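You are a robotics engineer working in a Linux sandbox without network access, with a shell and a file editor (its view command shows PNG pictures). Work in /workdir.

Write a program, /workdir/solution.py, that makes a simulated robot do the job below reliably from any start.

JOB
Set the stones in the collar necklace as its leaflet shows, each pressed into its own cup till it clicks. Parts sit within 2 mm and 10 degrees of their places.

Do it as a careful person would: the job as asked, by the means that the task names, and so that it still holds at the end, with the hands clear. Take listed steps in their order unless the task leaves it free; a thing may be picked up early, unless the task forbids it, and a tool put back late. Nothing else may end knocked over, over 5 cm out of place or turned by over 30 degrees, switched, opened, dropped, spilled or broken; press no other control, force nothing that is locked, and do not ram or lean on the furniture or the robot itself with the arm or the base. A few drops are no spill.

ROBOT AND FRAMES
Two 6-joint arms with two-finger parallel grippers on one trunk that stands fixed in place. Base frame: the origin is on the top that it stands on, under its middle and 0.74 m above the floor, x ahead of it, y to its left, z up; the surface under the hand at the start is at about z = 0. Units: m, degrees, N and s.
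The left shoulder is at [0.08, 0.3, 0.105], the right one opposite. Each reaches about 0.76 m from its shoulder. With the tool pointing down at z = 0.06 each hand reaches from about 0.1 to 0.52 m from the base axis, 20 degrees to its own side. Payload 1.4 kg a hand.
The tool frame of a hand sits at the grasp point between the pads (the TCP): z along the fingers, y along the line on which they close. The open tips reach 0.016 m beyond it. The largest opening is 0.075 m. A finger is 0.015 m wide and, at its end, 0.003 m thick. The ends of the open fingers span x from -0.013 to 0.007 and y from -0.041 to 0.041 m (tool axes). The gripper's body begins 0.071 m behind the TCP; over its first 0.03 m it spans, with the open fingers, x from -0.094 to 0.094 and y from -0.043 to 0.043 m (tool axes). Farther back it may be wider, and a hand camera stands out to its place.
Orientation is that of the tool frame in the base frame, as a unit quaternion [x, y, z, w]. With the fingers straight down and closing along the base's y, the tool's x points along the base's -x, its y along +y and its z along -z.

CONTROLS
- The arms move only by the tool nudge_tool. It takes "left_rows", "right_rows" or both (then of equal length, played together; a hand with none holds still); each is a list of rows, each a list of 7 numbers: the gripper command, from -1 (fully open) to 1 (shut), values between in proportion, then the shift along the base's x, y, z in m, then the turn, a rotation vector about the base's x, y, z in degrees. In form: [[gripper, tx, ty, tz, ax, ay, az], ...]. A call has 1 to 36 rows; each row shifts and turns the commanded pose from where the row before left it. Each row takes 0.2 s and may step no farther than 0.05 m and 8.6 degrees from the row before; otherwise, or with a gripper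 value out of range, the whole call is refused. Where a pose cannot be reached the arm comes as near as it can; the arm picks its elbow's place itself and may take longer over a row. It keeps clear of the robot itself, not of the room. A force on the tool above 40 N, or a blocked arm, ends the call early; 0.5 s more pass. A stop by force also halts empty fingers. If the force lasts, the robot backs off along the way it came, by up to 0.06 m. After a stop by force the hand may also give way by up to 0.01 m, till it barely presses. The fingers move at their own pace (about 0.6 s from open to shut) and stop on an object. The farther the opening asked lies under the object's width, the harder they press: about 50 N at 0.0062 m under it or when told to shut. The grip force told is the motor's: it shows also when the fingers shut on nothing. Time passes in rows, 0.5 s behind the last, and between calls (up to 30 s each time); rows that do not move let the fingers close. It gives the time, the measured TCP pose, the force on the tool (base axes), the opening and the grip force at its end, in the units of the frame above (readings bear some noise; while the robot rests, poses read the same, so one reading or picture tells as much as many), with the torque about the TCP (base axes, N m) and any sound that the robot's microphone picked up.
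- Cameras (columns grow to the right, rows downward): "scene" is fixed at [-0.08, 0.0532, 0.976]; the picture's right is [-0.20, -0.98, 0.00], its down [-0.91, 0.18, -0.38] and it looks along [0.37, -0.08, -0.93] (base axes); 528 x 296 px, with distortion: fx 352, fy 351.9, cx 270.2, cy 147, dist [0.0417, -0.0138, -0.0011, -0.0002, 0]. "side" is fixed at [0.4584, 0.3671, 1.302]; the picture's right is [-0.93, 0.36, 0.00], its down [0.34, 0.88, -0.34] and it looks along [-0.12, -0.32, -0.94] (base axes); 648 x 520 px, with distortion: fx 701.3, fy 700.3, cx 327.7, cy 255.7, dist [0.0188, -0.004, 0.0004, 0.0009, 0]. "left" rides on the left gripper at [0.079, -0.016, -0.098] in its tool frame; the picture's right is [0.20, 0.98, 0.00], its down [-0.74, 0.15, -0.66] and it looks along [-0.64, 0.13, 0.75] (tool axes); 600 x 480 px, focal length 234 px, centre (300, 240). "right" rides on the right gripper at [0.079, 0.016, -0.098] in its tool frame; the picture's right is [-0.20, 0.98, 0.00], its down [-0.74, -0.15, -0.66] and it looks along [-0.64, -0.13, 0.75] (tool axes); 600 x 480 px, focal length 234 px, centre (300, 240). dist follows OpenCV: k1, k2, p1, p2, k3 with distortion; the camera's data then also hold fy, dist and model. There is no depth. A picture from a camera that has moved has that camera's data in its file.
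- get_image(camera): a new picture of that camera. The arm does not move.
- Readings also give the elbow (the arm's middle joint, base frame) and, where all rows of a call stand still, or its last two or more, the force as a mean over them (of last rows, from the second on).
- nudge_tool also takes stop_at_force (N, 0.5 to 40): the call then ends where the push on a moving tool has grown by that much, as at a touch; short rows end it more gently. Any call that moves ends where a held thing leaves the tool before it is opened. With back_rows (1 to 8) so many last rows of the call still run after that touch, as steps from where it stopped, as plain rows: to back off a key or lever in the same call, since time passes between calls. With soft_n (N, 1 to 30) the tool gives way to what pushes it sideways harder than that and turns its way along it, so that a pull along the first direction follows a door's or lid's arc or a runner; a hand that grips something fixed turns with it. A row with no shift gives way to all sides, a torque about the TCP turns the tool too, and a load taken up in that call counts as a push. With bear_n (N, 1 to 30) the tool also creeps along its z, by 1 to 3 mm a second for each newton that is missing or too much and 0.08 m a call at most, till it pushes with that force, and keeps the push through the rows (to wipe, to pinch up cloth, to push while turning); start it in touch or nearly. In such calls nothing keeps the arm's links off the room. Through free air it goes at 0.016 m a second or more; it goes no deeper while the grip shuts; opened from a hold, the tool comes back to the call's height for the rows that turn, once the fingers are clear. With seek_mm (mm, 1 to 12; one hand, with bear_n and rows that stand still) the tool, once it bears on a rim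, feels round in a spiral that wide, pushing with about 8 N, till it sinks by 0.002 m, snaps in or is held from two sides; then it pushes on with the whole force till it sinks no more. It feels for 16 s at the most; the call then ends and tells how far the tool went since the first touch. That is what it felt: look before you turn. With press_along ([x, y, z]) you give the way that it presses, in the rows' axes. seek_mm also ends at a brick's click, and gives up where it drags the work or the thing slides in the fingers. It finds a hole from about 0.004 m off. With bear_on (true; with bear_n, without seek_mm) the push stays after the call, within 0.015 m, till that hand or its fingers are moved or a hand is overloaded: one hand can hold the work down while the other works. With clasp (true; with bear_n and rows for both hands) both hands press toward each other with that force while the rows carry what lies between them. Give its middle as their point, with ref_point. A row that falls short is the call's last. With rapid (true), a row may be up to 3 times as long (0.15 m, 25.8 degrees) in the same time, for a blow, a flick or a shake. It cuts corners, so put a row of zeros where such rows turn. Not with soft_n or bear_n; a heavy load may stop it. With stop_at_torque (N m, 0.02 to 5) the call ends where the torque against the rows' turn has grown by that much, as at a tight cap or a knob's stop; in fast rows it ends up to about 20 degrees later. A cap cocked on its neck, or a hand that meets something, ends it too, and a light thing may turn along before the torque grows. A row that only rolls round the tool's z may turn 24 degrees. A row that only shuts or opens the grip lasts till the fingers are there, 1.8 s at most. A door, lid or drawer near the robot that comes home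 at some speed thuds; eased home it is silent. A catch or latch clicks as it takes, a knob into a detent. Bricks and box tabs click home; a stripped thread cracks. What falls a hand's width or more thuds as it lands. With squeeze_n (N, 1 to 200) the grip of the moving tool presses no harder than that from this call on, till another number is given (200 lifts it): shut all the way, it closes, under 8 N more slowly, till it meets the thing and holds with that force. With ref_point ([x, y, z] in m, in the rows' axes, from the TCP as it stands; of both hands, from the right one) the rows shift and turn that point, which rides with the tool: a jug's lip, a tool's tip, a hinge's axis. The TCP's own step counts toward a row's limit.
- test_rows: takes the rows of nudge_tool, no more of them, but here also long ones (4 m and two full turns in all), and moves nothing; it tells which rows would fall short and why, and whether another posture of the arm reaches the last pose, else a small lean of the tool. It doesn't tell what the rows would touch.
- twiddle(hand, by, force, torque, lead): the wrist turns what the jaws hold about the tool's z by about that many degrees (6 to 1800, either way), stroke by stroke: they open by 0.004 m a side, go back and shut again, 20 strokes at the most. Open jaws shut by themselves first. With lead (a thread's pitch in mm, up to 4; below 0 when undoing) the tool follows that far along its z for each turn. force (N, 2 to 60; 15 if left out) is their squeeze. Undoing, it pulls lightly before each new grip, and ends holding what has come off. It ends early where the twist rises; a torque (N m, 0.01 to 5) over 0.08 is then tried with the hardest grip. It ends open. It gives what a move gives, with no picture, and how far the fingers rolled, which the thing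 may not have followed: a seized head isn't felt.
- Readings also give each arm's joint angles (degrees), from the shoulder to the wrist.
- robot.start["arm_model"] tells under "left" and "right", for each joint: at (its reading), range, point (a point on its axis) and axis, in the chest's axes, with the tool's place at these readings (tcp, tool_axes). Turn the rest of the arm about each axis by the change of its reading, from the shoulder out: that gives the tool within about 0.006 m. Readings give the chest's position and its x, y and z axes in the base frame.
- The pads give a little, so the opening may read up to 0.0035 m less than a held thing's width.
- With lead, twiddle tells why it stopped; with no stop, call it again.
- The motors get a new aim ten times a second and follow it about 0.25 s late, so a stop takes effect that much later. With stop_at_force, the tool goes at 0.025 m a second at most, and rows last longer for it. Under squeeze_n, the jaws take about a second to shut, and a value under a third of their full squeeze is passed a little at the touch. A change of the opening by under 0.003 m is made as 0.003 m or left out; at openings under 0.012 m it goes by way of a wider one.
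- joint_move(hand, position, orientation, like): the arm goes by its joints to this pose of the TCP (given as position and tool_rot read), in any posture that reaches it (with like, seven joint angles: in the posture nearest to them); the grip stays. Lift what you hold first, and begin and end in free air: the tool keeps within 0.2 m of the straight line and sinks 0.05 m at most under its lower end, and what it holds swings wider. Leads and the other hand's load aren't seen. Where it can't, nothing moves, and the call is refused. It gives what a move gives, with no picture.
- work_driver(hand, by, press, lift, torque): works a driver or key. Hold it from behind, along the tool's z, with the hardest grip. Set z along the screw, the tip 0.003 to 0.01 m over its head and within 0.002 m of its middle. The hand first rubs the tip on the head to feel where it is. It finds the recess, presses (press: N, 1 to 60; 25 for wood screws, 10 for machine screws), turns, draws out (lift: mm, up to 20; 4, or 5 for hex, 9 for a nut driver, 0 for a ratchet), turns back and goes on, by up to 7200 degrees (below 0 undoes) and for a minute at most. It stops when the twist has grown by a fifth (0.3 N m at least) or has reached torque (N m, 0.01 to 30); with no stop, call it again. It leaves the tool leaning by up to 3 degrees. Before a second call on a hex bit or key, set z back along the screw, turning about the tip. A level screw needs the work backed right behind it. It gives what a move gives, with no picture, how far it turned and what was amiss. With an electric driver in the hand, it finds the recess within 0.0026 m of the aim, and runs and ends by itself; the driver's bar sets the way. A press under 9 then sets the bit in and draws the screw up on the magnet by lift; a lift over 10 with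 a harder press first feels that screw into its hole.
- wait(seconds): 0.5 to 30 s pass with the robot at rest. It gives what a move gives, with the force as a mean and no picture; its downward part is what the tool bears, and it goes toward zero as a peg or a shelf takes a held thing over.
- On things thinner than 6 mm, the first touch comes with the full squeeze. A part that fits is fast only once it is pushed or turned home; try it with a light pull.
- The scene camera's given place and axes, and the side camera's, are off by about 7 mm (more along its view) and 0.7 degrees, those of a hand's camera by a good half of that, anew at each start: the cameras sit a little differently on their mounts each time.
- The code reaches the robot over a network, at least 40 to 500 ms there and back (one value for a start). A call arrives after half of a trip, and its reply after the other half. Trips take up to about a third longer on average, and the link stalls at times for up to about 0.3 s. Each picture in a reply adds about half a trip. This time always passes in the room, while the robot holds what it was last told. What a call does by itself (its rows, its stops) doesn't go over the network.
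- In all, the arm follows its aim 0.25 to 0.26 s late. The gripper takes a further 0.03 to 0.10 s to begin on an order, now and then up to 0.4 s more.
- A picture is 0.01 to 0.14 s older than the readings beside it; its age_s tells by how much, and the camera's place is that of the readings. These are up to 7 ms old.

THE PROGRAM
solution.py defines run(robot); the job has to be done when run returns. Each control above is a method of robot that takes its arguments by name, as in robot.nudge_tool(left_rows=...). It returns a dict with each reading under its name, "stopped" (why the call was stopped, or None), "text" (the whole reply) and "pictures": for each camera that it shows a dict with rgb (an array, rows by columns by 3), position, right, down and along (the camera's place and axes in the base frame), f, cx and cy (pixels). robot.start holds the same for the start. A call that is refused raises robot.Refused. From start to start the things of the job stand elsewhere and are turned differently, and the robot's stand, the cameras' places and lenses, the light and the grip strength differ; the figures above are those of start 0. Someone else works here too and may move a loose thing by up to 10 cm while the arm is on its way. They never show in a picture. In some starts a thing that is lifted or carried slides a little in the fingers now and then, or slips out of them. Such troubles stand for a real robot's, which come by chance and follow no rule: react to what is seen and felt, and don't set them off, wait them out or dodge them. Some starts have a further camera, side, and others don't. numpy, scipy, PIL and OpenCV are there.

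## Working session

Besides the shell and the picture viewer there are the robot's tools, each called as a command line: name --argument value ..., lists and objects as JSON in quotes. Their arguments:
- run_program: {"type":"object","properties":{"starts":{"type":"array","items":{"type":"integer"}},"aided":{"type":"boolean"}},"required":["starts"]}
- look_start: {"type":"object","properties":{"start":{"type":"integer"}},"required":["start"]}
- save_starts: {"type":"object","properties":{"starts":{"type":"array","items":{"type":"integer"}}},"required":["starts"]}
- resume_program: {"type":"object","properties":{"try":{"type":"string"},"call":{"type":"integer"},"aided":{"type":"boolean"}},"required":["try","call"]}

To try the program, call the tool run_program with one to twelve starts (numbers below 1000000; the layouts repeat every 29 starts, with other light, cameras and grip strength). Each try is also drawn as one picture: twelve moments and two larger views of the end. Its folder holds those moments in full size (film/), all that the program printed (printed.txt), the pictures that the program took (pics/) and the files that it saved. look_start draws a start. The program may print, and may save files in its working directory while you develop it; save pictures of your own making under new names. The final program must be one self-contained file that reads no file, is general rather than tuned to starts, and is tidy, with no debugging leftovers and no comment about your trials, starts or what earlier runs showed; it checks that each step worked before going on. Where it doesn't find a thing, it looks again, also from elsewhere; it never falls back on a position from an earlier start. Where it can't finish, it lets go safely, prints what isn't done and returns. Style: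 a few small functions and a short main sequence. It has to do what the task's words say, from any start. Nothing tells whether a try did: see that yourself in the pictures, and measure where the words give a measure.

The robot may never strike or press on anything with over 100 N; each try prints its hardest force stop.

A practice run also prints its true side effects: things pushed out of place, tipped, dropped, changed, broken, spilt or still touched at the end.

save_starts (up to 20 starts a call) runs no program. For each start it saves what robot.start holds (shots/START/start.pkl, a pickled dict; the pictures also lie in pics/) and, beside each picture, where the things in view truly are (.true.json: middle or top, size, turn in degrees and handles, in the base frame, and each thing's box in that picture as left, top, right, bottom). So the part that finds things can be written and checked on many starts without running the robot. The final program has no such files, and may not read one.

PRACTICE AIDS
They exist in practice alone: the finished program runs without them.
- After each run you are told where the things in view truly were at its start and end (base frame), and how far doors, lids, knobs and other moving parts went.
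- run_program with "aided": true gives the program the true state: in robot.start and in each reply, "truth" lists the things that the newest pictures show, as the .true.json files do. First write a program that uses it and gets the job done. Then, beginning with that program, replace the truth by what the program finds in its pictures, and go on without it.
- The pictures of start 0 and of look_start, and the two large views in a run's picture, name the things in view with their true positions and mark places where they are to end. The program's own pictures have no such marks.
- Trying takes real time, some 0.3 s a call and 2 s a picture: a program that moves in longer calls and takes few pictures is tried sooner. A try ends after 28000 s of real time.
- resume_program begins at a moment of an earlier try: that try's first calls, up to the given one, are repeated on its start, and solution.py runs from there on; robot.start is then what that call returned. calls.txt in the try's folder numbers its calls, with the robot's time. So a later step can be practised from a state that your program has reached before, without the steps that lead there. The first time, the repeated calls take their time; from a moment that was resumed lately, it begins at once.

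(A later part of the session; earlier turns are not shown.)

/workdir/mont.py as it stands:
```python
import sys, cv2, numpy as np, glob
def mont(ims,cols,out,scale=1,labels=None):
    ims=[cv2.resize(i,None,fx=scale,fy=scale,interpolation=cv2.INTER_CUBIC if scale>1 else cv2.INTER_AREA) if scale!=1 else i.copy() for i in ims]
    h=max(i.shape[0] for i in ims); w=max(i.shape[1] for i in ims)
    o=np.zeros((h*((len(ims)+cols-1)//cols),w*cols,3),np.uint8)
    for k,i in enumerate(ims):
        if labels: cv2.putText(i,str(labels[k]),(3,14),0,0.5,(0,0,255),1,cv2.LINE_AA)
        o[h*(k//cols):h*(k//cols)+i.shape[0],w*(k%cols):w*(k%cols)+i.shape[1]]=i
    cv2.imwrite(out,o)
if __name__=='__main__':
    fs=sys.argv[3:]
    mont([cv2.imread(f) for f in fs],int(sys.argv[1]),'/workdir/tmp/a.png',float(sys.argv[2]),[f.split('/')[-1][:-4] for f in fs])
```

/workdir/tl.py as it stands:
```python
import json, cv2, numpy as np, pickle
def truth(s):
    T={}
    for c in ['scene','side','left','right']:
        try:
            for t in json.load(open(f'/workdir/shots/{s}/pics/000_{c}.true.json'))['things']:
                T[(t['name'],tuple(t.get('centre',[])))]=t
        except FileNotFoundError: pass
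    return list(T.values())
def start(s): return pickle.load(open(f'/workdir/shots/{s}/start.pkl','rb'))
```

View /workdir/tmp/b.png

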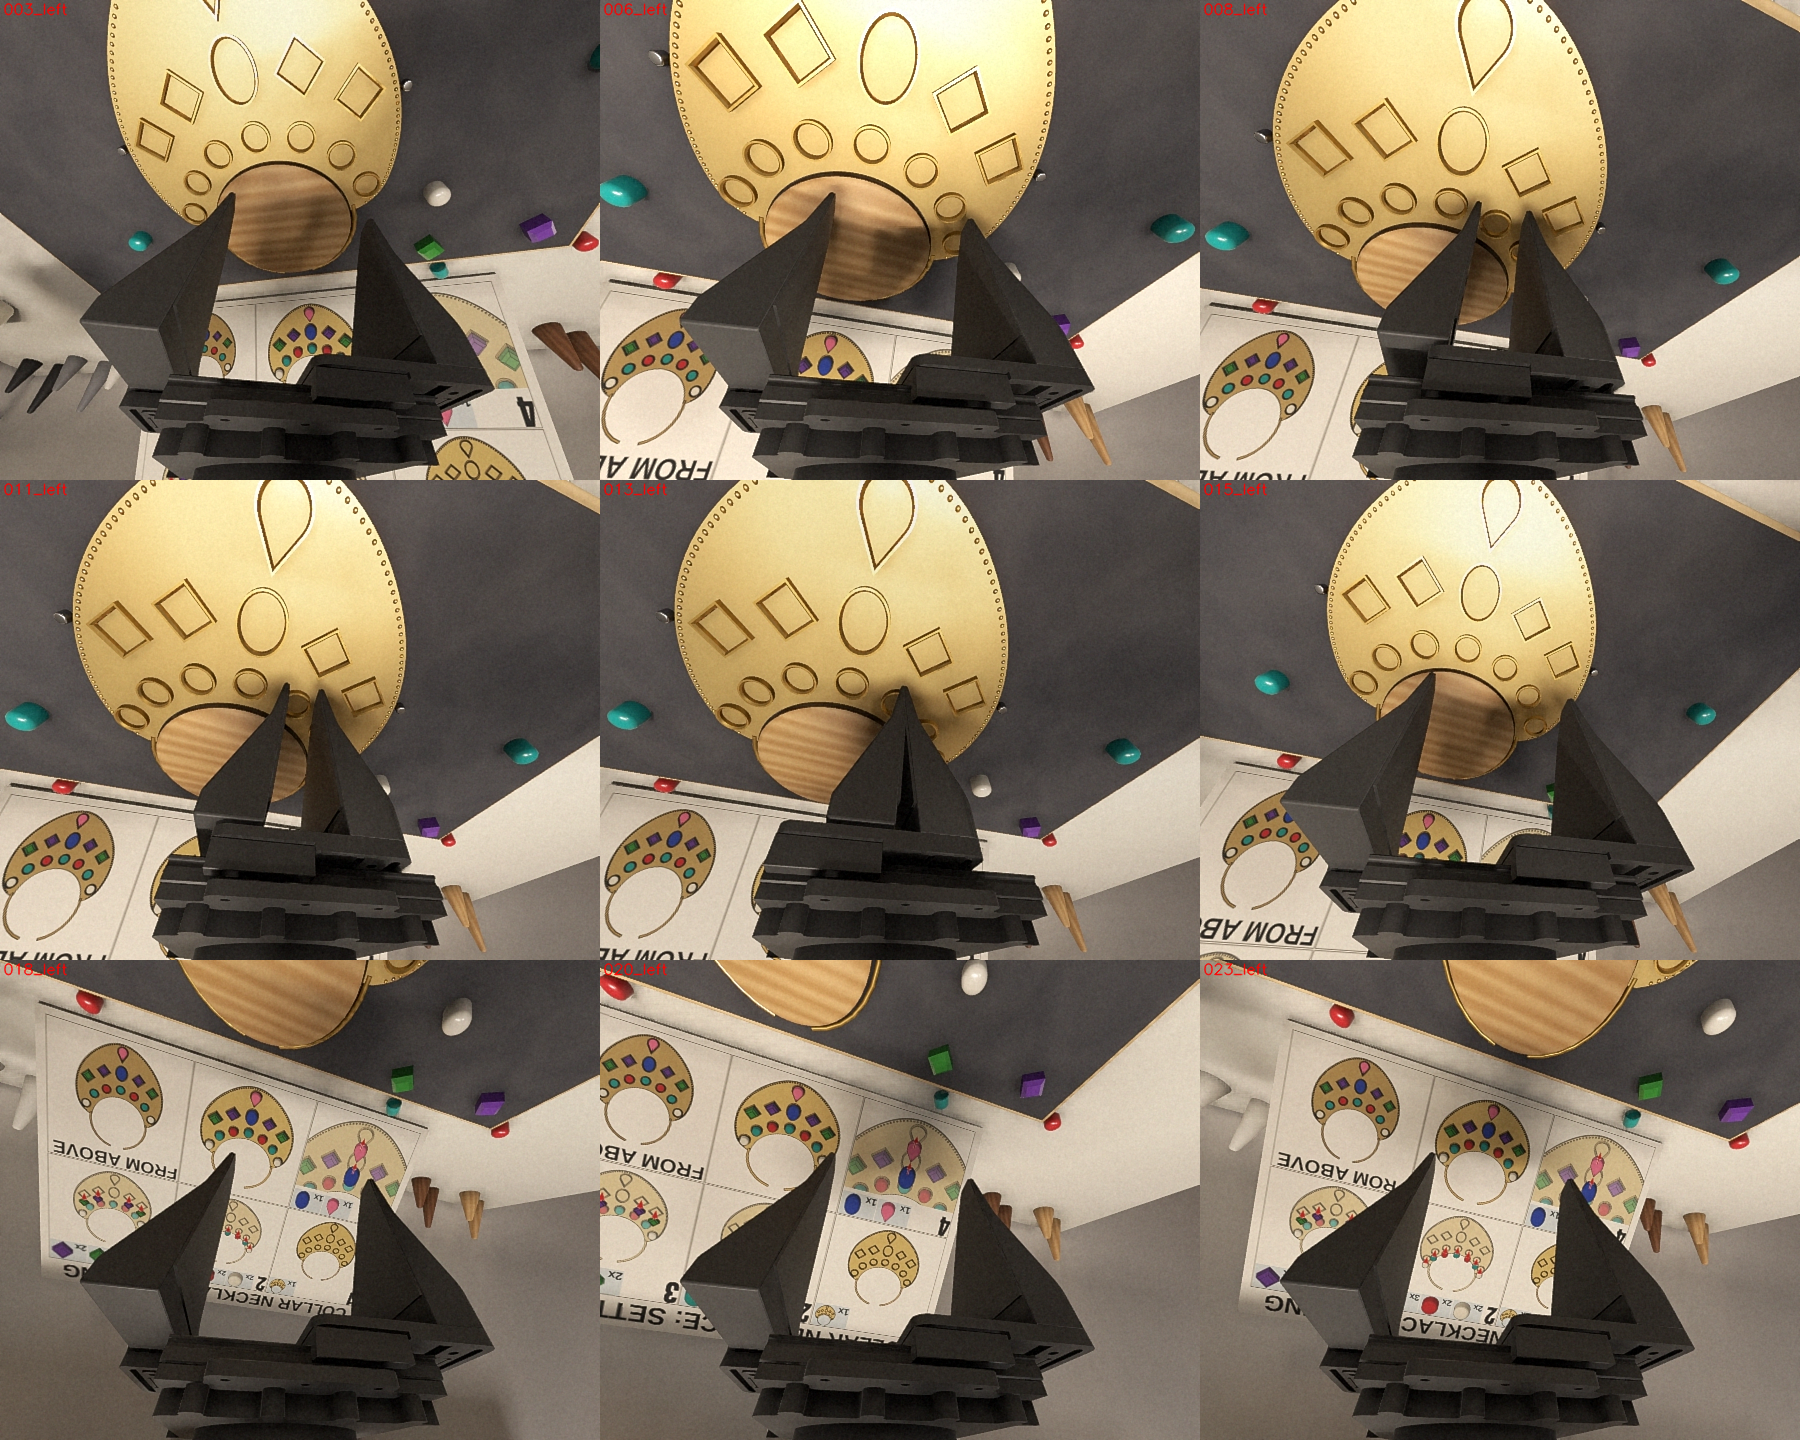

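View /workdir/tmp/a.png

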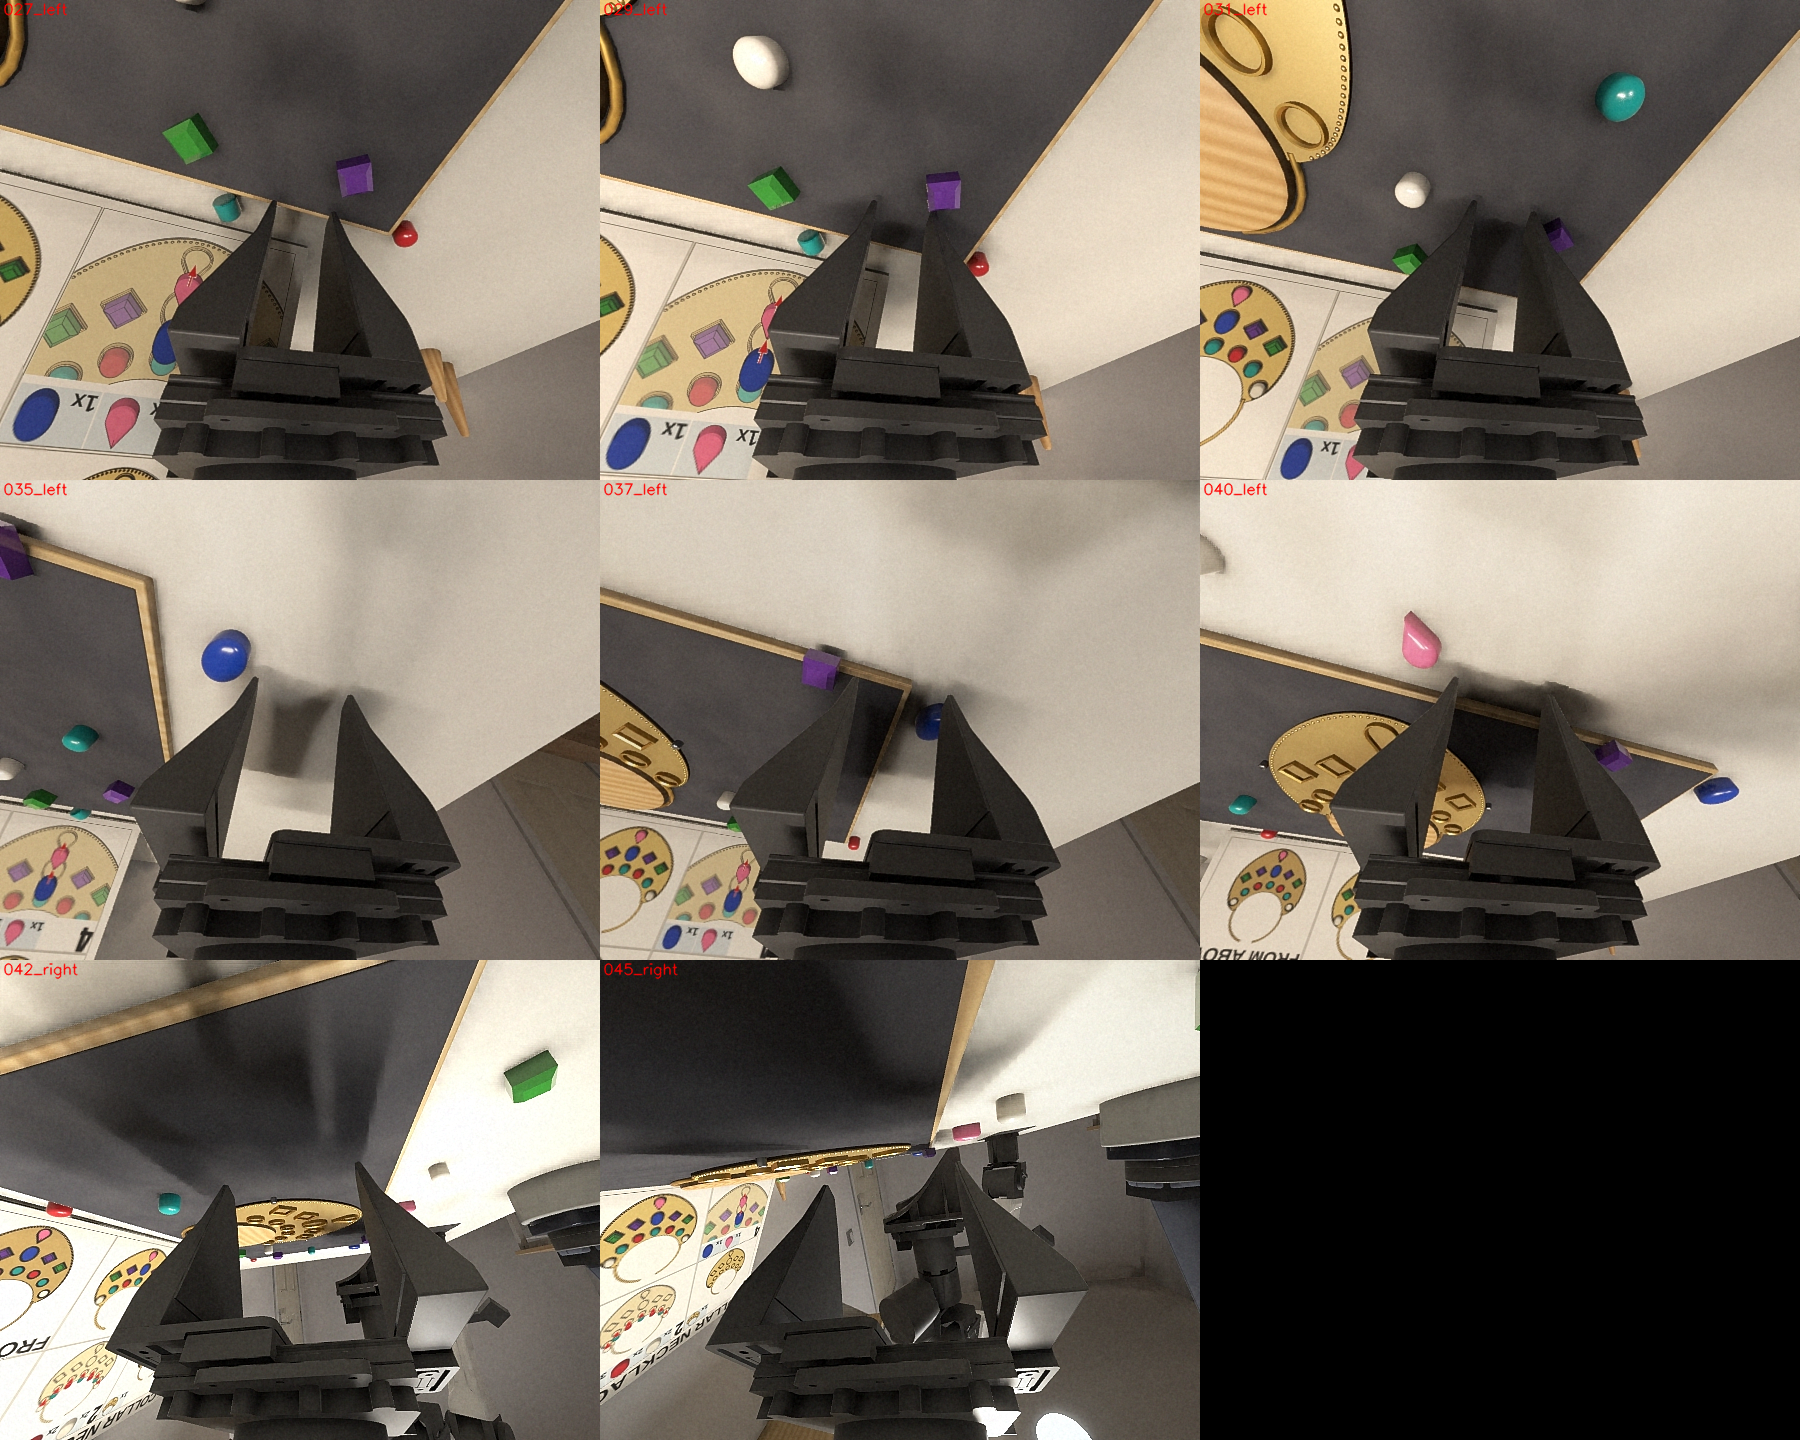

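```bash
cd /workdir; python3 - <<'E'
import cv2
from mont import mont
r=lambda n:cv2.imread(f'runs/005_start0/pics/{n}.png')
c=lambda n,x,y,s=40:r(n)[y-s:y+s,x-s:x+s]
ims=[c('027_left',228,205),c('027_left',190,138),c('027_left',355,175),c('029_left',162,62),c('031_left',420,98),c('031_left',40,45),c('031_left',100,125),
c('035_left',226,175),c('040_left',220,160),c('042_right',530,116),c('045_right',411,148),c('045_right',366,172),c('042_right',168,243),c('006_left',125,72),c('013_left',303,225)]
mont(ims,5,'tmp/a.png',4.5)
E
```

```text
(no output)
```

View /workdir/tmp/a.png

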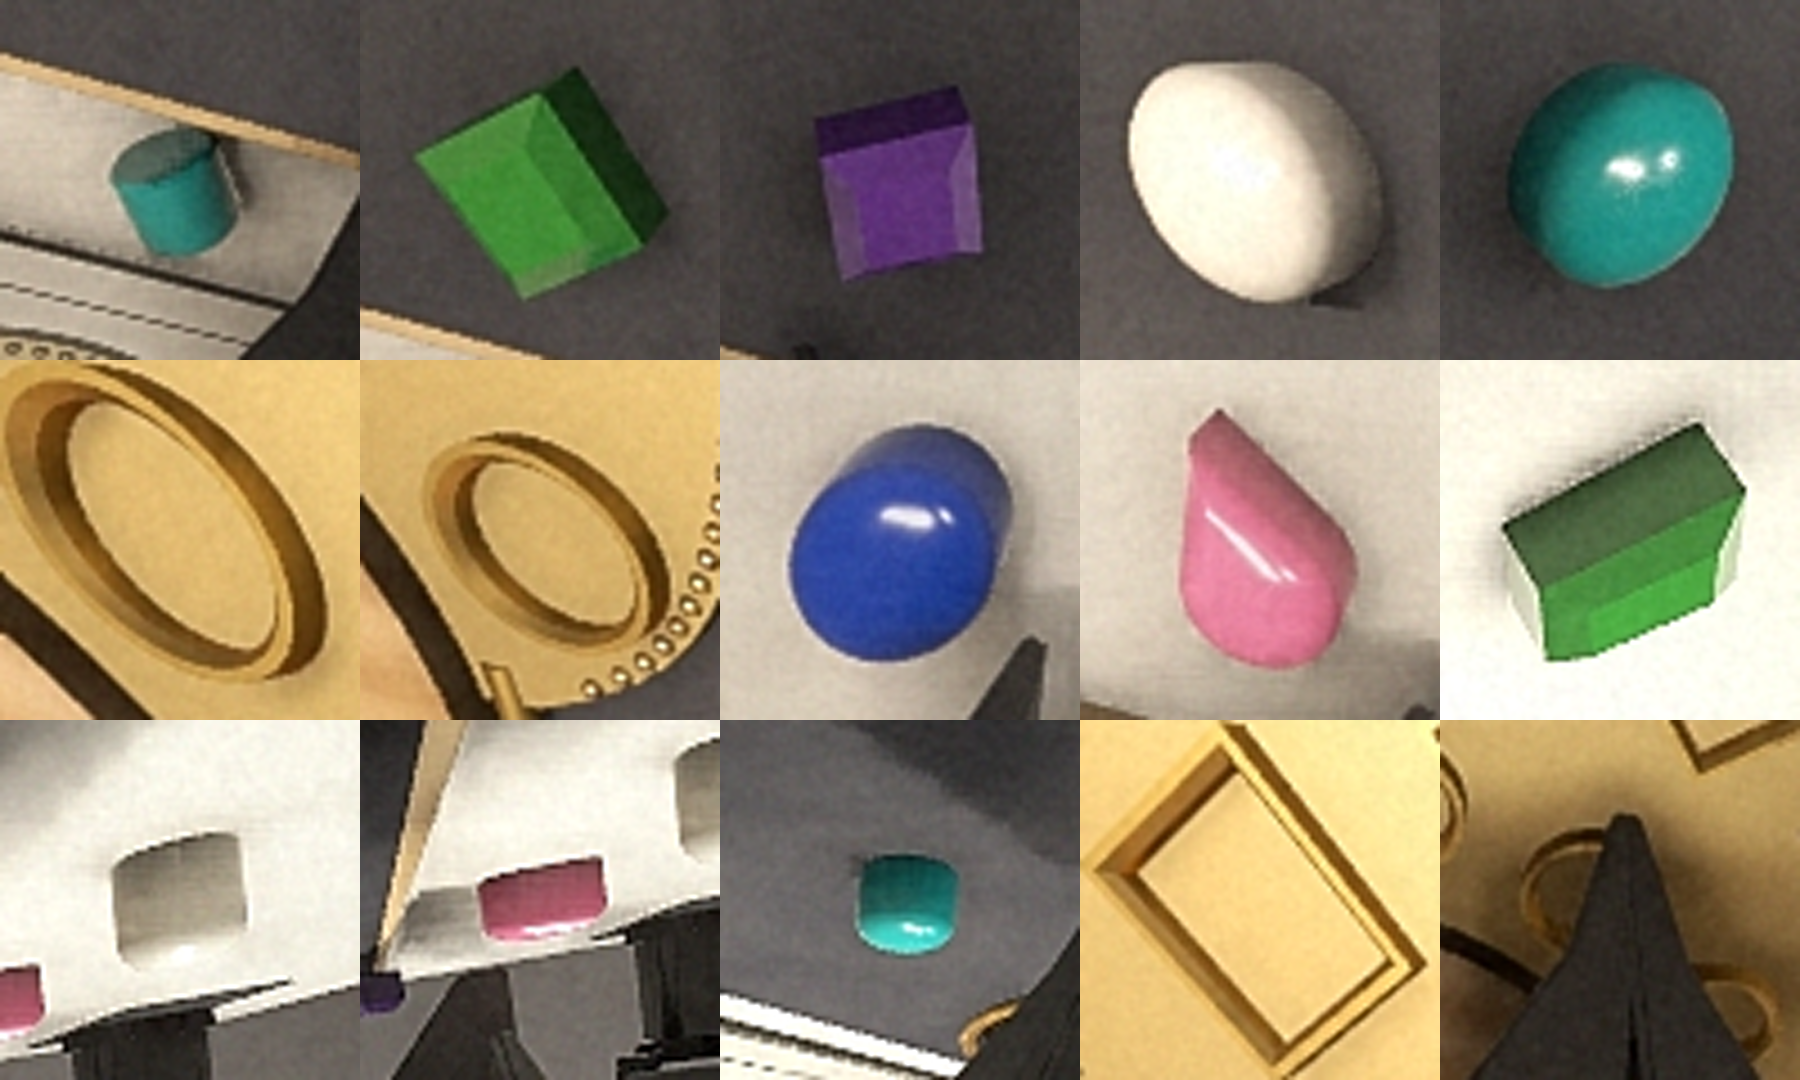

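```bash
cd /workdir
cat > kin.py <<'E'
import numpy as np
from scipy.spatial.transform import Rotation as Ro
def rot(v): return Ro.from_rotvec(v).as_matrix()
def rotvec(R): return Ro.from_matrix(R).as_rotvec()
def frame(R,p):
    T=np.eye(4); T[:3,:3]=R; T[:3,3]=p; return T
def inv(T): return frame(T[:3,:3].T,-T[:3,:3].T@T[:3,3])
def app(T,P): return np.asarray(P)@T[:3,:3].T+T[:3,3]
def ori(yaw=0,tilt=0,lean=0):
    return Ro.from_euler('ZYX',[yaw,-tilt,lean],degrees=True).as_matrix()@np.diag([-1.,1,-1])
def tool(p,yaw=0,tilt=0,lean=0): return frame(ori(yaw,tilt,lean),p)
def read(r,h): return frame(Ro.from_quat(r[h+'_tool_rot']).as_matrix(),r[h+'_position'])
def campose(p): 
    R=np.array([p['right'],p['down'],p['along']]).T
    return frame(Ro.from_matrix(R).as_matrix(),p['position'])
def diff(A,B): return np.r_[A[:3,3]-B[:3,3],rotvec(A[:3,:3]@B[:3,:3].T)]
KEEP=[0,1,3,4,5,6]
class Chain:
    def __init__(s,start,h):
        m=start['arm_model'][h]; c=np.array(start['chest position'])
        s.q0=np.radians(m['at'])[KEEP]; s.lim=np.radians(m['range'])[KEEP]
        s.P=np.array(m['point'])[KEEP]+c; s.A=np.array(m['axis'])[KEEP]; s.A/=np.linalg.norm(s.A,axis=1)[:,None]
        s.T0=frame(Ro.from_matrix(np.array(m['tool_axes']).T).as_matrix(),m['tcp']+c)
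    def fk(s,q,full=False):
        T=np.eye(4); P=[];A=[]
        Rs=rot(s.A*(q-s.q0)[:,None])
        for p,a,R in zip(s.P,s.A,Rs):
            P.append(T[:3,:3]@p+T[:3,3]); A.append(T[:3,:3]@a)
            T=T@frame(R,p-R@p)
        T=T@s.T0
        if not full: return T
        P=np.array(P);A=np.array(A)
        return T,np.hstack([np.cross(A,T[:3,3]-P),A]).T,P,A
    def ik(s,T,q=None,n=30):
        q=(s.q0 if q is None else q).copy()
        for i in range(n):
            F,J,_,_=s.fk(q,True); e=diff(T,F)
            if np.abs(e).max()<1e-6: break
            d=np.linalg.solve(J.T@J+1e-6*np.eye(6),J.T@e); q+=d*min(1,0.5/np.abs(d).max())
        ok=np.abs(e).max()<1e-4
        margin=np.degrees(np.minimum(q-s.lim[:,0],s.lim[:,1]-q).min()) if ok else -99
        return q,margin
E
cat > dev.py <<'E'
import numpy as np, pickle, time
from kin import *
class A:
    def __init__(s,robot,h,log):
        s.robot=robot; s.h=h; s.r=robot.start; s.log=log; s.C=read(s.r,h); s.g=float(np.clip(1-2*s.r[h+'_grip_width']/0.075,-1,1))
        s.ch=Chain(robot.start if 'arm_model' in robot.start else pickle.load(open('/workdir/shots/0/start.pkl','rb')),h); s.q=s.ch.ik(s.C)[0]
        if not log: log.append(dict(kind='start',r=robot.start))
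    def path(s,Ts,tail=0,**kw):
        rows=[];C=s.C
        for T in Ts:
            d=diff(T,C); rows.append([s.g,*d[:3],*np.degrees(d[3:])]); C=T
        rows+=[[s.g,0,0,0,0,0,0]]*tail
        for i in range(0,len(rows),36):
            r=s.robot.nudge_tool(**{s.h+'_rows':rows[i:i+36]},**kw)
        s.C=C; s.q=s.ch.ik(C,s.q)[0]; s.r=r; s.log.append(dict(kind='move',h=s.h,r=r,rows=rows,kw=kw,cmd=C,qc=s.q)); return r
    def go(s,T=None,w=None,joint=True,step=0.03,**kw):
        T=s.C if T is None else T
        if w is not None: s.g=float(np.clip(1-2*w/0.075,-1,1))
        q,m=s.ch.ik(T,s.q)
        if m<1: print('unreachable',T[:3,3],m); return None
        d=diff(T,s.C)
        n=int(max(1,np.ceil(np.linalg.norm(d[:3])/step),np.ceil(np.degrees(np.linalg.norm(d[3:]))/6)))
        if joint: Ts=[s.ch.fk(s.q+(q-s.q)*k/n) for k in range(1,n+1)]
        else: Ts=[frame(rot(d[3:]*k/n)@s.C[:3,:3],s.C[:3,3]+d[:3]*k/n) for k in range(1,n+1)]
        return s.path(Ts,**kw)
    def err(s):
        d=diff(read(s.r,s.h),s.C); return np.round(np.r_[d[:3]*1000,np.degrees(d[3:])],1)
    def pic(s,cam=None,**tag):
        cam=cam or s.h
        r=s.robot.get_image(camera=cam); s.log.append(dict(kind='pic',h=s.h,cam=cam,pic=r['pictures'][cam],r=s.r,truth=r.get('truth'),cmd=s.C,qc=s.q,**tag)); return r['pictures'][cam]
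def save(log): pickle.dump(log,open('log.pkl','wb'))
def load(n):
    import glob
    return pickle.load(open(glob.glob(f'/workdir/runs/{n:03d}_*/log.pkl')[0],'rb'))
E
python3 - <<'E'
from dev import *
from tl import start
st=start(0); ch=Chain(st,'left')
L=load(5)
for e in L[:40]:
    if e['kind']=='move' and e['h']=='left':
        T=read(e['r'],'left'); q=np.radians(e['r']['left_joint angles'])[KEEP]
        d=diff(ch.fk(q),T); print(np.round(d[:3]*1000,1),np.round(np.degrees(d[3:]),2),end=' | ')
print()
for z in (0.015,0.03,0.05,0.08,0.12,0.16,0.2,0.25):
    out=[]
    for tilt in (-35,-15,0,10,20,35,45):
        ok=[r for r in np.arange(0.02,0.8,0.01) if ch.ik(tool([0.06+r,0.3,z],0,tilt))[1]>2]
        out.append(f'{tilt}:{ok[0]:.2f}-{ok[-1]:.2f}' if ok else f'{tilt}:-')
    print(z,out)
print(np.round(app(inv(ch.T0),ch.P),4))
E
```

```text
[-0.1  0.5  0. ] [-0.02  0.08  0.01] | [-0.1 -0.  -0.2] [-0.05  0.07 -0.02] | [-0.1  0.1  0.1] [ 0.01 -0.06  0.04] | [-0.4  0.4 -0.5] [ 0.05  0.08 -0.06] | [-0.1  0.1 -0.1] [ 0.01  0.03 -0.06] | [-0.1 -0.  -0.1] [-0.09  0.04  0.05] | [-0.5  0.4 -0.2] [ 0.1   0.01 -0.09] | [0.2 0.2 0.6] [-0.11 -0.14  0.11] | [ 0.3  0.5 -0.4] [ 0.06 -0.01 -0.02] | [-0.   0.4  0.5] [0.04 0.03 0.01] | [-0.2 -0.  -0.1] [-0.04 -0.02 -0.1 ] | [ 0.1  0.1 -0.5] [-0.04  0.04  0.03] | [-0.5 -0.1 -0.1] [ 0.02  0.08 -0.07] | [-0.1  0.2  0.1] [-0.05 -0.    0.06] | [0.  0.2 0.4] [-0.05 -0.1   0.01] | [-0.   0.5 -0. ] [ 0.05 -0.04  0.09] | [-0.   0.4  0.1] [-0.11  0.04  0.02] | [-0.1  0.3 -0. ] [ 0.08  0.03 -0.05] | 
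0.015 ['-35:0.02-0.25', '-15:0.02-0.38', '0:0.02-0.46', '10:0.02-0.51', '20:0.02-0.55', '35:0.09-0.62', '45:0.14-0.66']
0.03 ['-35:0.02-0.24', '-15:0.02-0.36', '0:0.02-0.45', '10:0.02-0.50', '20:0.02-0.54', '35:0.08-0.61', '45:0.13-0.65']
0.05 ['-35:0.02-0.21', '-15:0.02-0.35', '0:0.02-0.44', '10:0.02-0.49', '20:0.03-0.54', '35:0.07-0.61', '45:0.12-0.65']
0.08 ['-35:0.02-0.14', '-15:0.02-0.31', '0:0.03-0.42', '10:0.03-0.48', '20:0.04-0.52', '35:0.04-0.59', '45:0.10-0.64']
0.12 ['-35:-', '-15:0.12-0.21', '0:0.07-0.38', '10:0.06-0.45', '20:0.06-0.50', '35:0.05-0.58', '45:0.06-0.62']
0.16 ['-35:-', '-15:-', '0:0.15-0.30', '10:0.11-0.41', '20:0.08-0.48', '35:0.06-0.55', '45:0.05-0.60']
0.2 ['-35:-', '-15:-', '0:-', '10:0.19-0.32', '20:0.13-0.43', '35:0.08-0.52', '45:0.06-0.58']
0.25 ['-35:-', '-15:-', '0:-', '10:-', '20:0.24-0.32', '35:0.12-0.48', '45:0.09-0.54']
[[ 0.3356  0.0053  0.0668]
 [ 0.316   0.0047  0.0257]
 [ 0.207   0.002  -0.2147]
 [-0.044  -0.0005 -0.2403]
 [-0.0835 -0.0004 -0.1663]
 [-0.0439  0.     -0.131 ]]
```

```bash
cd /workdir; cat > solution.py <<'E'
import sys; sys.path.insert(0,'/workdir')
from dev import *
def run(robot):
    log=[]; L=A(robot,'left',log); R=A(robot,'right',log)
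    rng=np.random.default_rng(0)
    col=[t for t in robot.get_image(camera='side')['truth'] if t['name']=='collar necklace']
    c=np.array([0.365,-0.02])
    for a,sg in ((L,1),(R,-1)):
        home=a.C
        a.go(tool([0.33,sg*0.15,0.11],-sg*30,10))
        k=0
        while k<36:
            p=np.r_[c+rng.uniform(-0.06,0.07,2),rng.uniform(0.055,0.11)]
            T=tool(p,-sg*40+rng.uniform(-95,95),rng.uniform(-15,25),rng.uniform(-10,10))
            if a.ch.ik(T,a.q)[1]<3: continue
            d=diff(T,a.C)
            mid=a.ch.fk((a.q+a.ch.ik(T,a.q)[0])/2)
            if mid[2,3]<0.055: continue
            a.go(T,w=[0.075,0.075,0.04,0.02,0.0][k%5],tail=3); a.pic(tag='collar'); k+=1
        a.go(tool([0.3,sg*0.2,0.11],0,10)); a.go(home,w=0.075)
    L.go(tool([0.3,0.2,0.17],-70,50))
    L.go(tool([0.3,0.08,0.2],-90,62))
    R.go(tool([0.3,-0.12,0.09],0,0))
    for yaw in (0,-45,-80,45,90,140):
        R.go(tool([0.3,-0.08,0.06],yaw,0),w=0.03,tail=2); L.pic(tag='other',other=R.r)
    save(log)
E
```

```text
(no output)
```

run_program --starts '[0]' --aided true

```text
start 0: the program ran to its end; ended at 384 s after 166 calls; force stops 0; side effects: none; picture: runs/006_start0/film.png
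truly, at the start (base frame, m): teal round stone middle [0.514, 0.127, 0.008], turned 116.0 degrees; teal round stone middle [0.34, 0.184, 0.018], turned 158.0 degrees; teal round stone middle [0.412, -0.159, 0.018], turned 24.0 degrees; red round stone middle [0.496, 0.249, 0.008], turned 73.0 degrees; red round stone middle [0.509, -0.17, 0.008], turned -71.0 degrees; white round stone middle [0.177, -0.103, 0.008], turned 74.0 degrees; white round stone middle [0.411, 0.105, 0.018], turned 113.0 degrees; purple square stone middle [0.462, 0.193, 0.017], turned 77.0 degrees; purple square stone middle [0.222, 0.187, 0.017], turned 44.0 degrees; green square stone middle [0.168, -0.207, 0.007], turned 168.0 degrees; green square stone middle [0.469, 0.107, 0.017], turned -6.0 degrees; blue oval stone middle [0.247, 0.277, 0.008], turned -116.0 degrees; pink drop stone middle [0.186, -0.002, 0.008], turned 118.0 degrees; teal t-shirt middle [0.356, -0.562, 0.036], its own corners (two of the hem, then the upper outer ends) [[0.36, -0.641, 0.005], [0.352, -0.569, 0.005], [0.454, -0.513, 0.005], [0.279, -0.617, 0.005]], the middle of its top edge [0.379, -0.478, 0.009], 20% lying open; white basket middle [0.365, -0.565, 0.043], turned 0.0 degrees; short brown ring cone middle [0.675, 0.295, 0.028], turned -90.0 degrees
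truly, at the end (base frame, m): teal round stone middle [0.514, 0.127, 0.008], turned 116.0 degrees; teal round stone middle [0.34, 0.184, 0.018], turned 158.0 degrees; teal round stone middle [0.412, -0.159, 0.018], turned 24.0 degrees; red round stone middle [0.509, -0.17, 0.008], turned -71.0 degrees; white round stone middle [0.177, -0.103, 0.008], turned 74.0 degrees; white round stone middle [0.411, 0.105, 0.018], turned 113.0 degrees; purple square stone middle [0.462, 0.193, 0.017], turned 77.0 degrees; purple square stone middle [0.222, 0.187, 0.017], turned 44.0 degrees; green square stone middle [0.168, -0.207, 0.007], turned 168.0 degrees; green square stone middle [0.469, 0.107, 0.017], turned -6.0 degrees; blue oval stone middle [0.247, 0.277, 0.008], turned -116.0 degrees; pink drop stone middle [0.186, -0.002, 0.008], turned 118.0 degrees; collar necklace middle [0.365, -0.02, 0.013], turned -90.0 degrees; black project board middle [0.36, -0.02, 0.01], turned -90.0 degrees; collar leaflet middle [0.63, -0.02, 0.133], turned -90.0 degrees
```

```bash
cd /workdir; cat runs/006_start0/printed.txt | head; python3 - <<'E'
from dev import *
from mont import mont
import cv2
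L=load(6)
P=[e for e in L if e['kind']=='pic' and e['tag']=='other']
mont([cv2.rotate(e['pic']['rgb'][:300,100:500,::-1].copy(),cv2.ROTATE_180) for e in P],3,'tmp/a.png',1.5)
E
```

```text
(no output)
```

View /workdir/tmp/a.png

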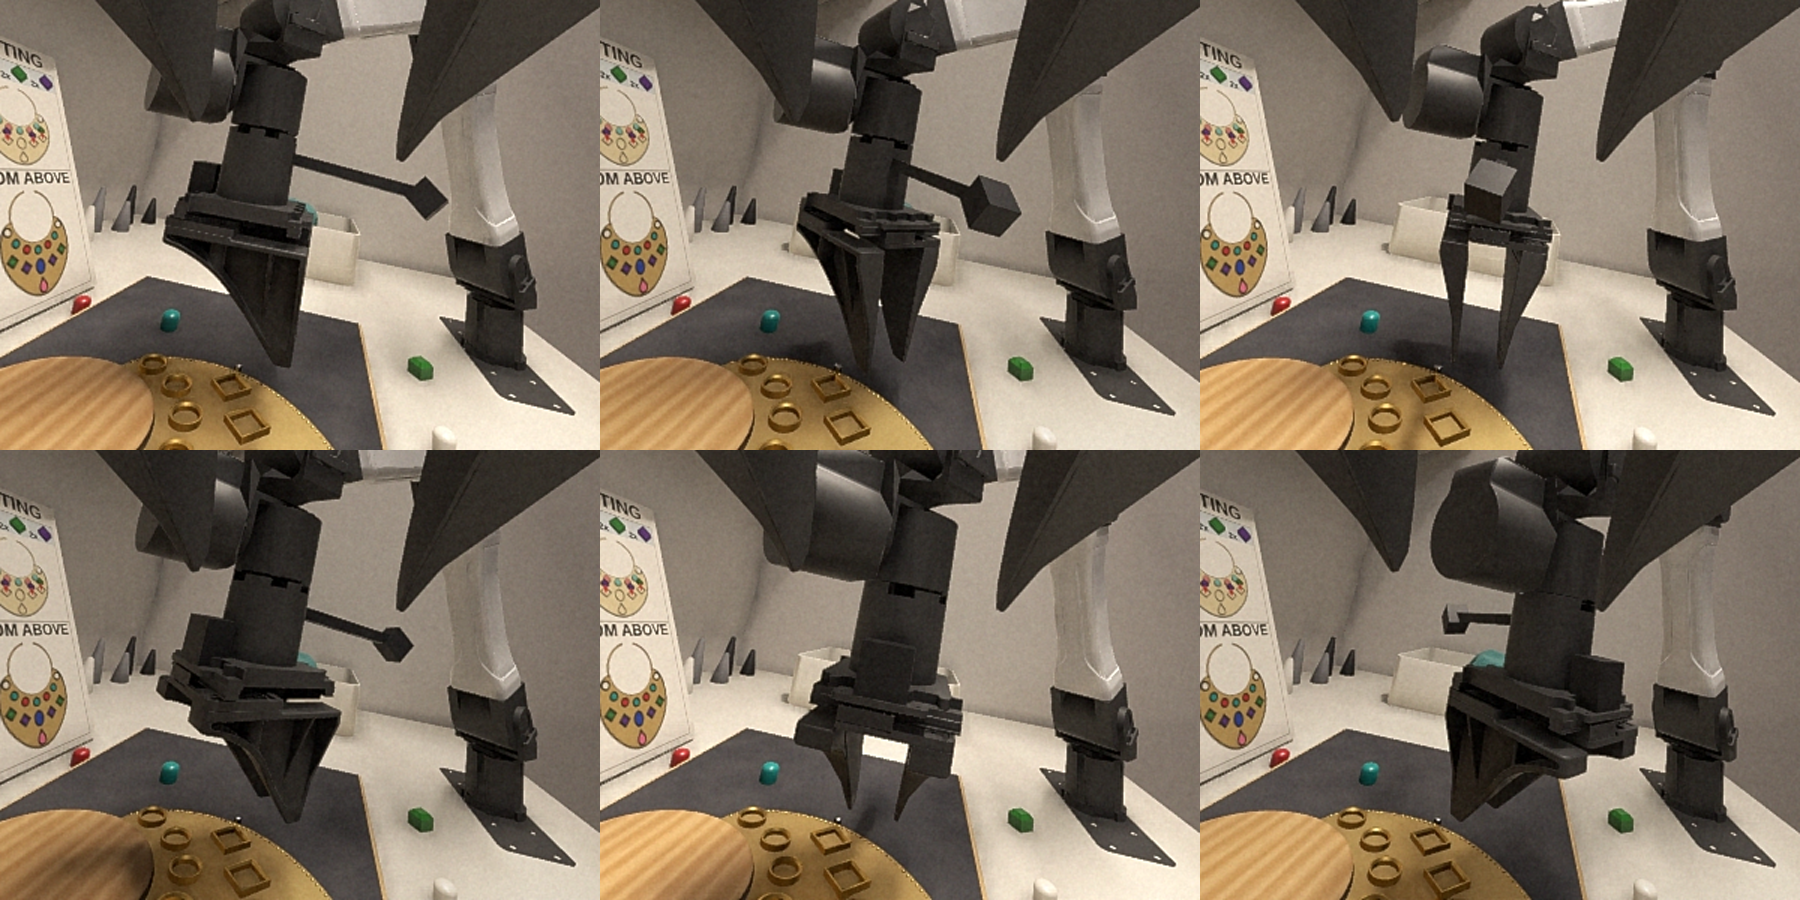

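```bash
cd /workdir; cat > vis.py <<'E'
import numpy as np, cv2
from kin import *
def project(pic,T,P):
    Q=app(inv(T),np.asarray(P,float)); z=np.maximum(Q[...,2:],1e-4); x=Q[...,:2]/z
    if 'dist' in pic:
        k1,k2,p1,p2,k3=pic['dist']; r2=(x**2).sum(-1,keepdims=True); u,v=x[...,:1],x[...,1:]
        x=x*(1+k1*r2+k2*r2**2+k3*r2**3)+np.concatenate([2*p1*u*v+p2*(r2+2*u*u),p1*(r2+2*v*v)+2*p2*u*v],-1)
    return x*[pic['f'],pic.get('fy',pic['f'])]+[pic['cx'],pic['cy']]
def rectify(pic,T,c,z,half=(0.15,0.15),res=0.0003):
    xs=c[0]+np.arange(half[0],-half[0],-res); ys=c[1]+np.arange(half[1],-half[1],-res)
    X,Y=np.meshgrid(xs,ys,indexing='ij'); uv=project(pic,T,np.dstack([X,Y,X*0+z])).astype(np.float32)
    return cv2.remap(pic['rgb'],uv[...,0],uv[...,1],cv2.INTER_CUBIC)
E
python3 - <<'E'
from dev import *; from vis import *; from tl import *
from mont import mont
L=load(6)
P=[e for e in L if e['kind']=='pic' and e['tag']=='collar']
# choose the views with most of the collar in them
g=np.array([[0.365+a,-0.02+b,0.012] for a in np.linspace(-.11,.05,9) for b in np.linspace(-.09,.09,9)])
sc=[]
for e in P:
    uv=project(e['pic'],campose(e['pic']),g); sc.append(((uv[:,0]>0)&(uv[:,0]<600)&(uv[:,1]>0)&(uv[:,1]<215)).mean())
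i=np.argsort(sc)[::-1][:2]; print(i)
ims=[rectify(P[k]['pic'],campose(P[k]['pic']),(0.365,-0.02),0.012,res=0.0005)[...,::-1] for k in i]
p=start(5)['pictures']['side']
ims.append(rectify(p,campose(p),(0.365,-0.02),0.012,res=0.0005)[...,::-1])
mont(ims,3,'tmp/a.png')
E
```

```text
[54 35]
```

View /workdir/tmp/a.png

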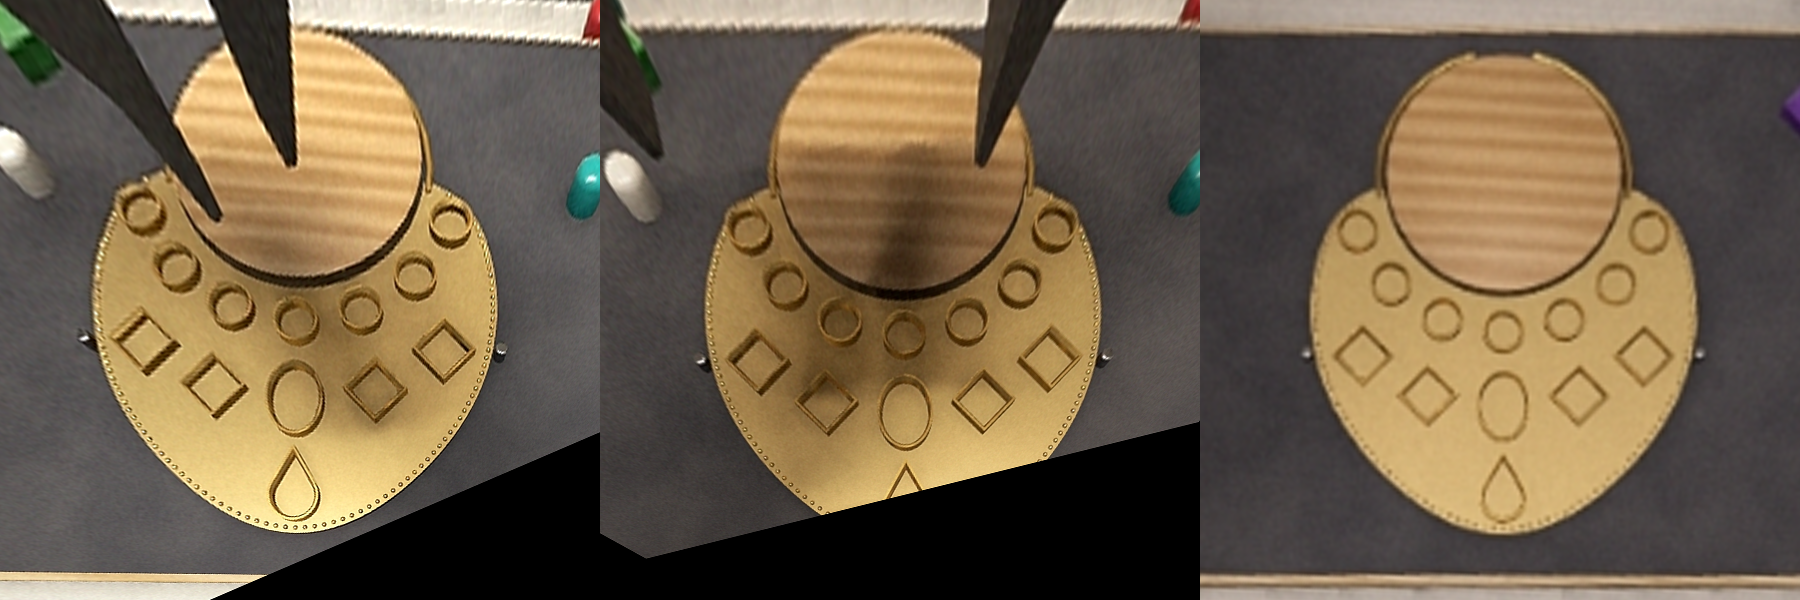

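```bash
cd /workdir; python3 - <<'E'
from dev import *; from vis import *; from tl import *
for s in list(range(0,32,3)):
    st=start(s)
    o=[]
    for h in ('left','right'):
        p=st['pictures'][h]; M=inv(read(st,h))@campose(p)
        o.append((p['f'],p['cx'],p['cy'],p['rgb'].shape[:2],'dist' in p,np.round(M[:3,3]*1000,1).tolist(),np.round(M[:3,2],3).tolist()))
    print(s,o[0],o[1][0],o[1][5],st['chest position'],st['left_position'],[ (c,st['pictures'][c]['f']) for c in ('scene','side') if c in st['pictures']])
print([s for s in range(32) if 'side' not in start(s)['pictures']])
from mont import mont
p=start(5)['pictures']['side']
im=rectify(p,campose(p),(0.365+0.0035,-0.02-0.002),0.012,half=(0.15,0.12),res=0.00025)[...,::-1].copy()
g=cv2.cvtColor(im,cv2.COLOR_BGR2GRAY); m=(g>130).astype(np.uint8)
c=np.array([600+40*4,480])
for a in range(0,131,10):
    d=np.array([np.cos(np.radians(a)),np.sin(np.radians(a))]); o=[]
    for sg in (1,-1):
        r=np.arange(430,200,-1); pts=(np.array([600+30*4,480])+r[:,None]*d*[1,sg]).round().astype(int)
        o.append(r[np.argmax(m[pts[:,0],pts[:,1]])]/4)
    print(a,o,end=';')
E
```

```text
0 (234.0, 300.0, 240.0, (480, 600), False, [78.5, -16.9, -96.4], [-0.642, 0.133, 0.755]) 234.0 [79.3, 16.4, -98.7] [-0.0001, 0.0002, 0.1051] [0.3962, 0.2957, 0.1277] [('scene', 352.0), ('side', 701.3)]
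3 (234.0, 300.0, 240.0, (480, 600), False, [78.8, -16.5, -96.3], [-0.642, 0.133, 0.755]) 234.0 [78.6, 17.0, -99.0] [0.0001, 0.0001, 0.105] [0.3967, 0.2958, 0.1304] [('scene', 395.8), ('side', 600.6)]
6 (234.0, 300.0, 240.0, (480, 600), False, [78.3, -16.0, -96.1], [-0.643, 0.132, 0.755]) 234.0 [78.4, 15.4, -99.2] [0.0001, 0.0001, 0.1049] [0.3956, 0.295, 0.1261] [('scene', 395.8), ('side', 701.3)]
9 (234.0, 300.0, 240.0, (480, 600), False, [78.3, -16.4, -96.5], [-0.643, 0.134, 0.754]) 234.0 [78.4, 15.6, -98.6] [0.0, -0.0, 0.1048] [0.3961, 0.296, 0.118] [('scene', 386.2), ('side', 631.3)]
12 (234.0, 300.0, 240.0, (480, 600), False, [78.3, -15.8, -96.1], [-0.643, 0.133, 0.754]) 234.0 [78.2, 16.6, -98.6] [-0.0003, -0.0, 0.1048] [0.3949, 0.2955, 0.121] [('scene', 364.1), ('side', 701.3)]
15 (234.0, 300.0, 240.0, (480, 600), False, [78.2, -16.3, -96.6], [-0.643, 0.134, 0.754]) 234.0 [79.0, 15.6, -98.5] [0.0, 0.0002, 0.1049] [0.3957, 0.2956, 0.1213] [('scene', 326.6), ('side', 701.3)]
18 (234.0, 300.0, 240.0, (480, 600), False, [78.7, -16.4, -96.4], [-0.643, 0.132, 0.755]) 234.0 [79.0, 16.8, -99.0] [-0.0002, -0.0, 0.105] [0.3918, 0.2953, 0.122] [('scene', 336.7), ('side', 498.5)]
21 (234.0, 300.0, 240.0, (480, 600), False, [78.9, -16.0, -96.7], [-0.643, 0.133, 0.755]) 234.0 [78.4, 16.8, -98.6] [0.0002, -0.0001, 0.1049] [0.397, 0.2958, 0.1297] [('scene', 395.8), ('side', 701.3)]
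24 (234.0, 300.0, 240.0, (480, 600), False, [79.5, -16.4, -96.2], [-0.644, 0.133, 0.753]) 234.0 [78.5, 17.3, -98.9] [-0.0, -0.0001, 0.1049] [0.3977, 0.2953, 0.1238] [('scene', 365.8), ('side', 701.3)]
27 (234.0, 300.0, 240.0, (480, 600), False, [78.6, -16.5, -96.6], [-0.645, 0.132, 0.753]) 234.0 [79.4, 16.4, -98.5] [0.0, -0.0001, 0.105] [0.3973, 0.2953, 0.1275] [('scene', 376.8), ('side', 701.3)]
30 (234.0, 300.0, 240.0, (480, 600), False, [78.3, -16.3, -96.5], [-0.644, 0.134, 0.754]) 234.0 [78.8, 15.5, -98.7] [0.0001, -0.0001, 0.105] [0.3971, 0.295, 0.1274] [('scene', 344.6), ('side', 598.9)]
[]
0 [np.float64(90.0), np.float64(90.0)];10 [np.float64(89.0), np.float64(89.0)];20 [np.float64(87.0), np.float64(87.75)];30 [np.float64(85.5), np.float64(86.25)];40 [np.float64(84.5), np.float64(85.25)];50 [np.float64(84.5), np.float64(85.25)];60 [np.float64(85.5), np.float64(86.25)];70 [np.float64(87.25), np.float64(88.25)];80 [np.float64(89.5), np.float64(91.25)];90 [np.float64(98.75), np.float64(100.25)];100 [np.float64(97.0), np.float64(98.0)];110 [np.float64(100.25), np.float64(100.75)];120 [np.float64(104.5), np.float64(105.0)];130 [np.float64(101.75), np.float64(107.0)];
```

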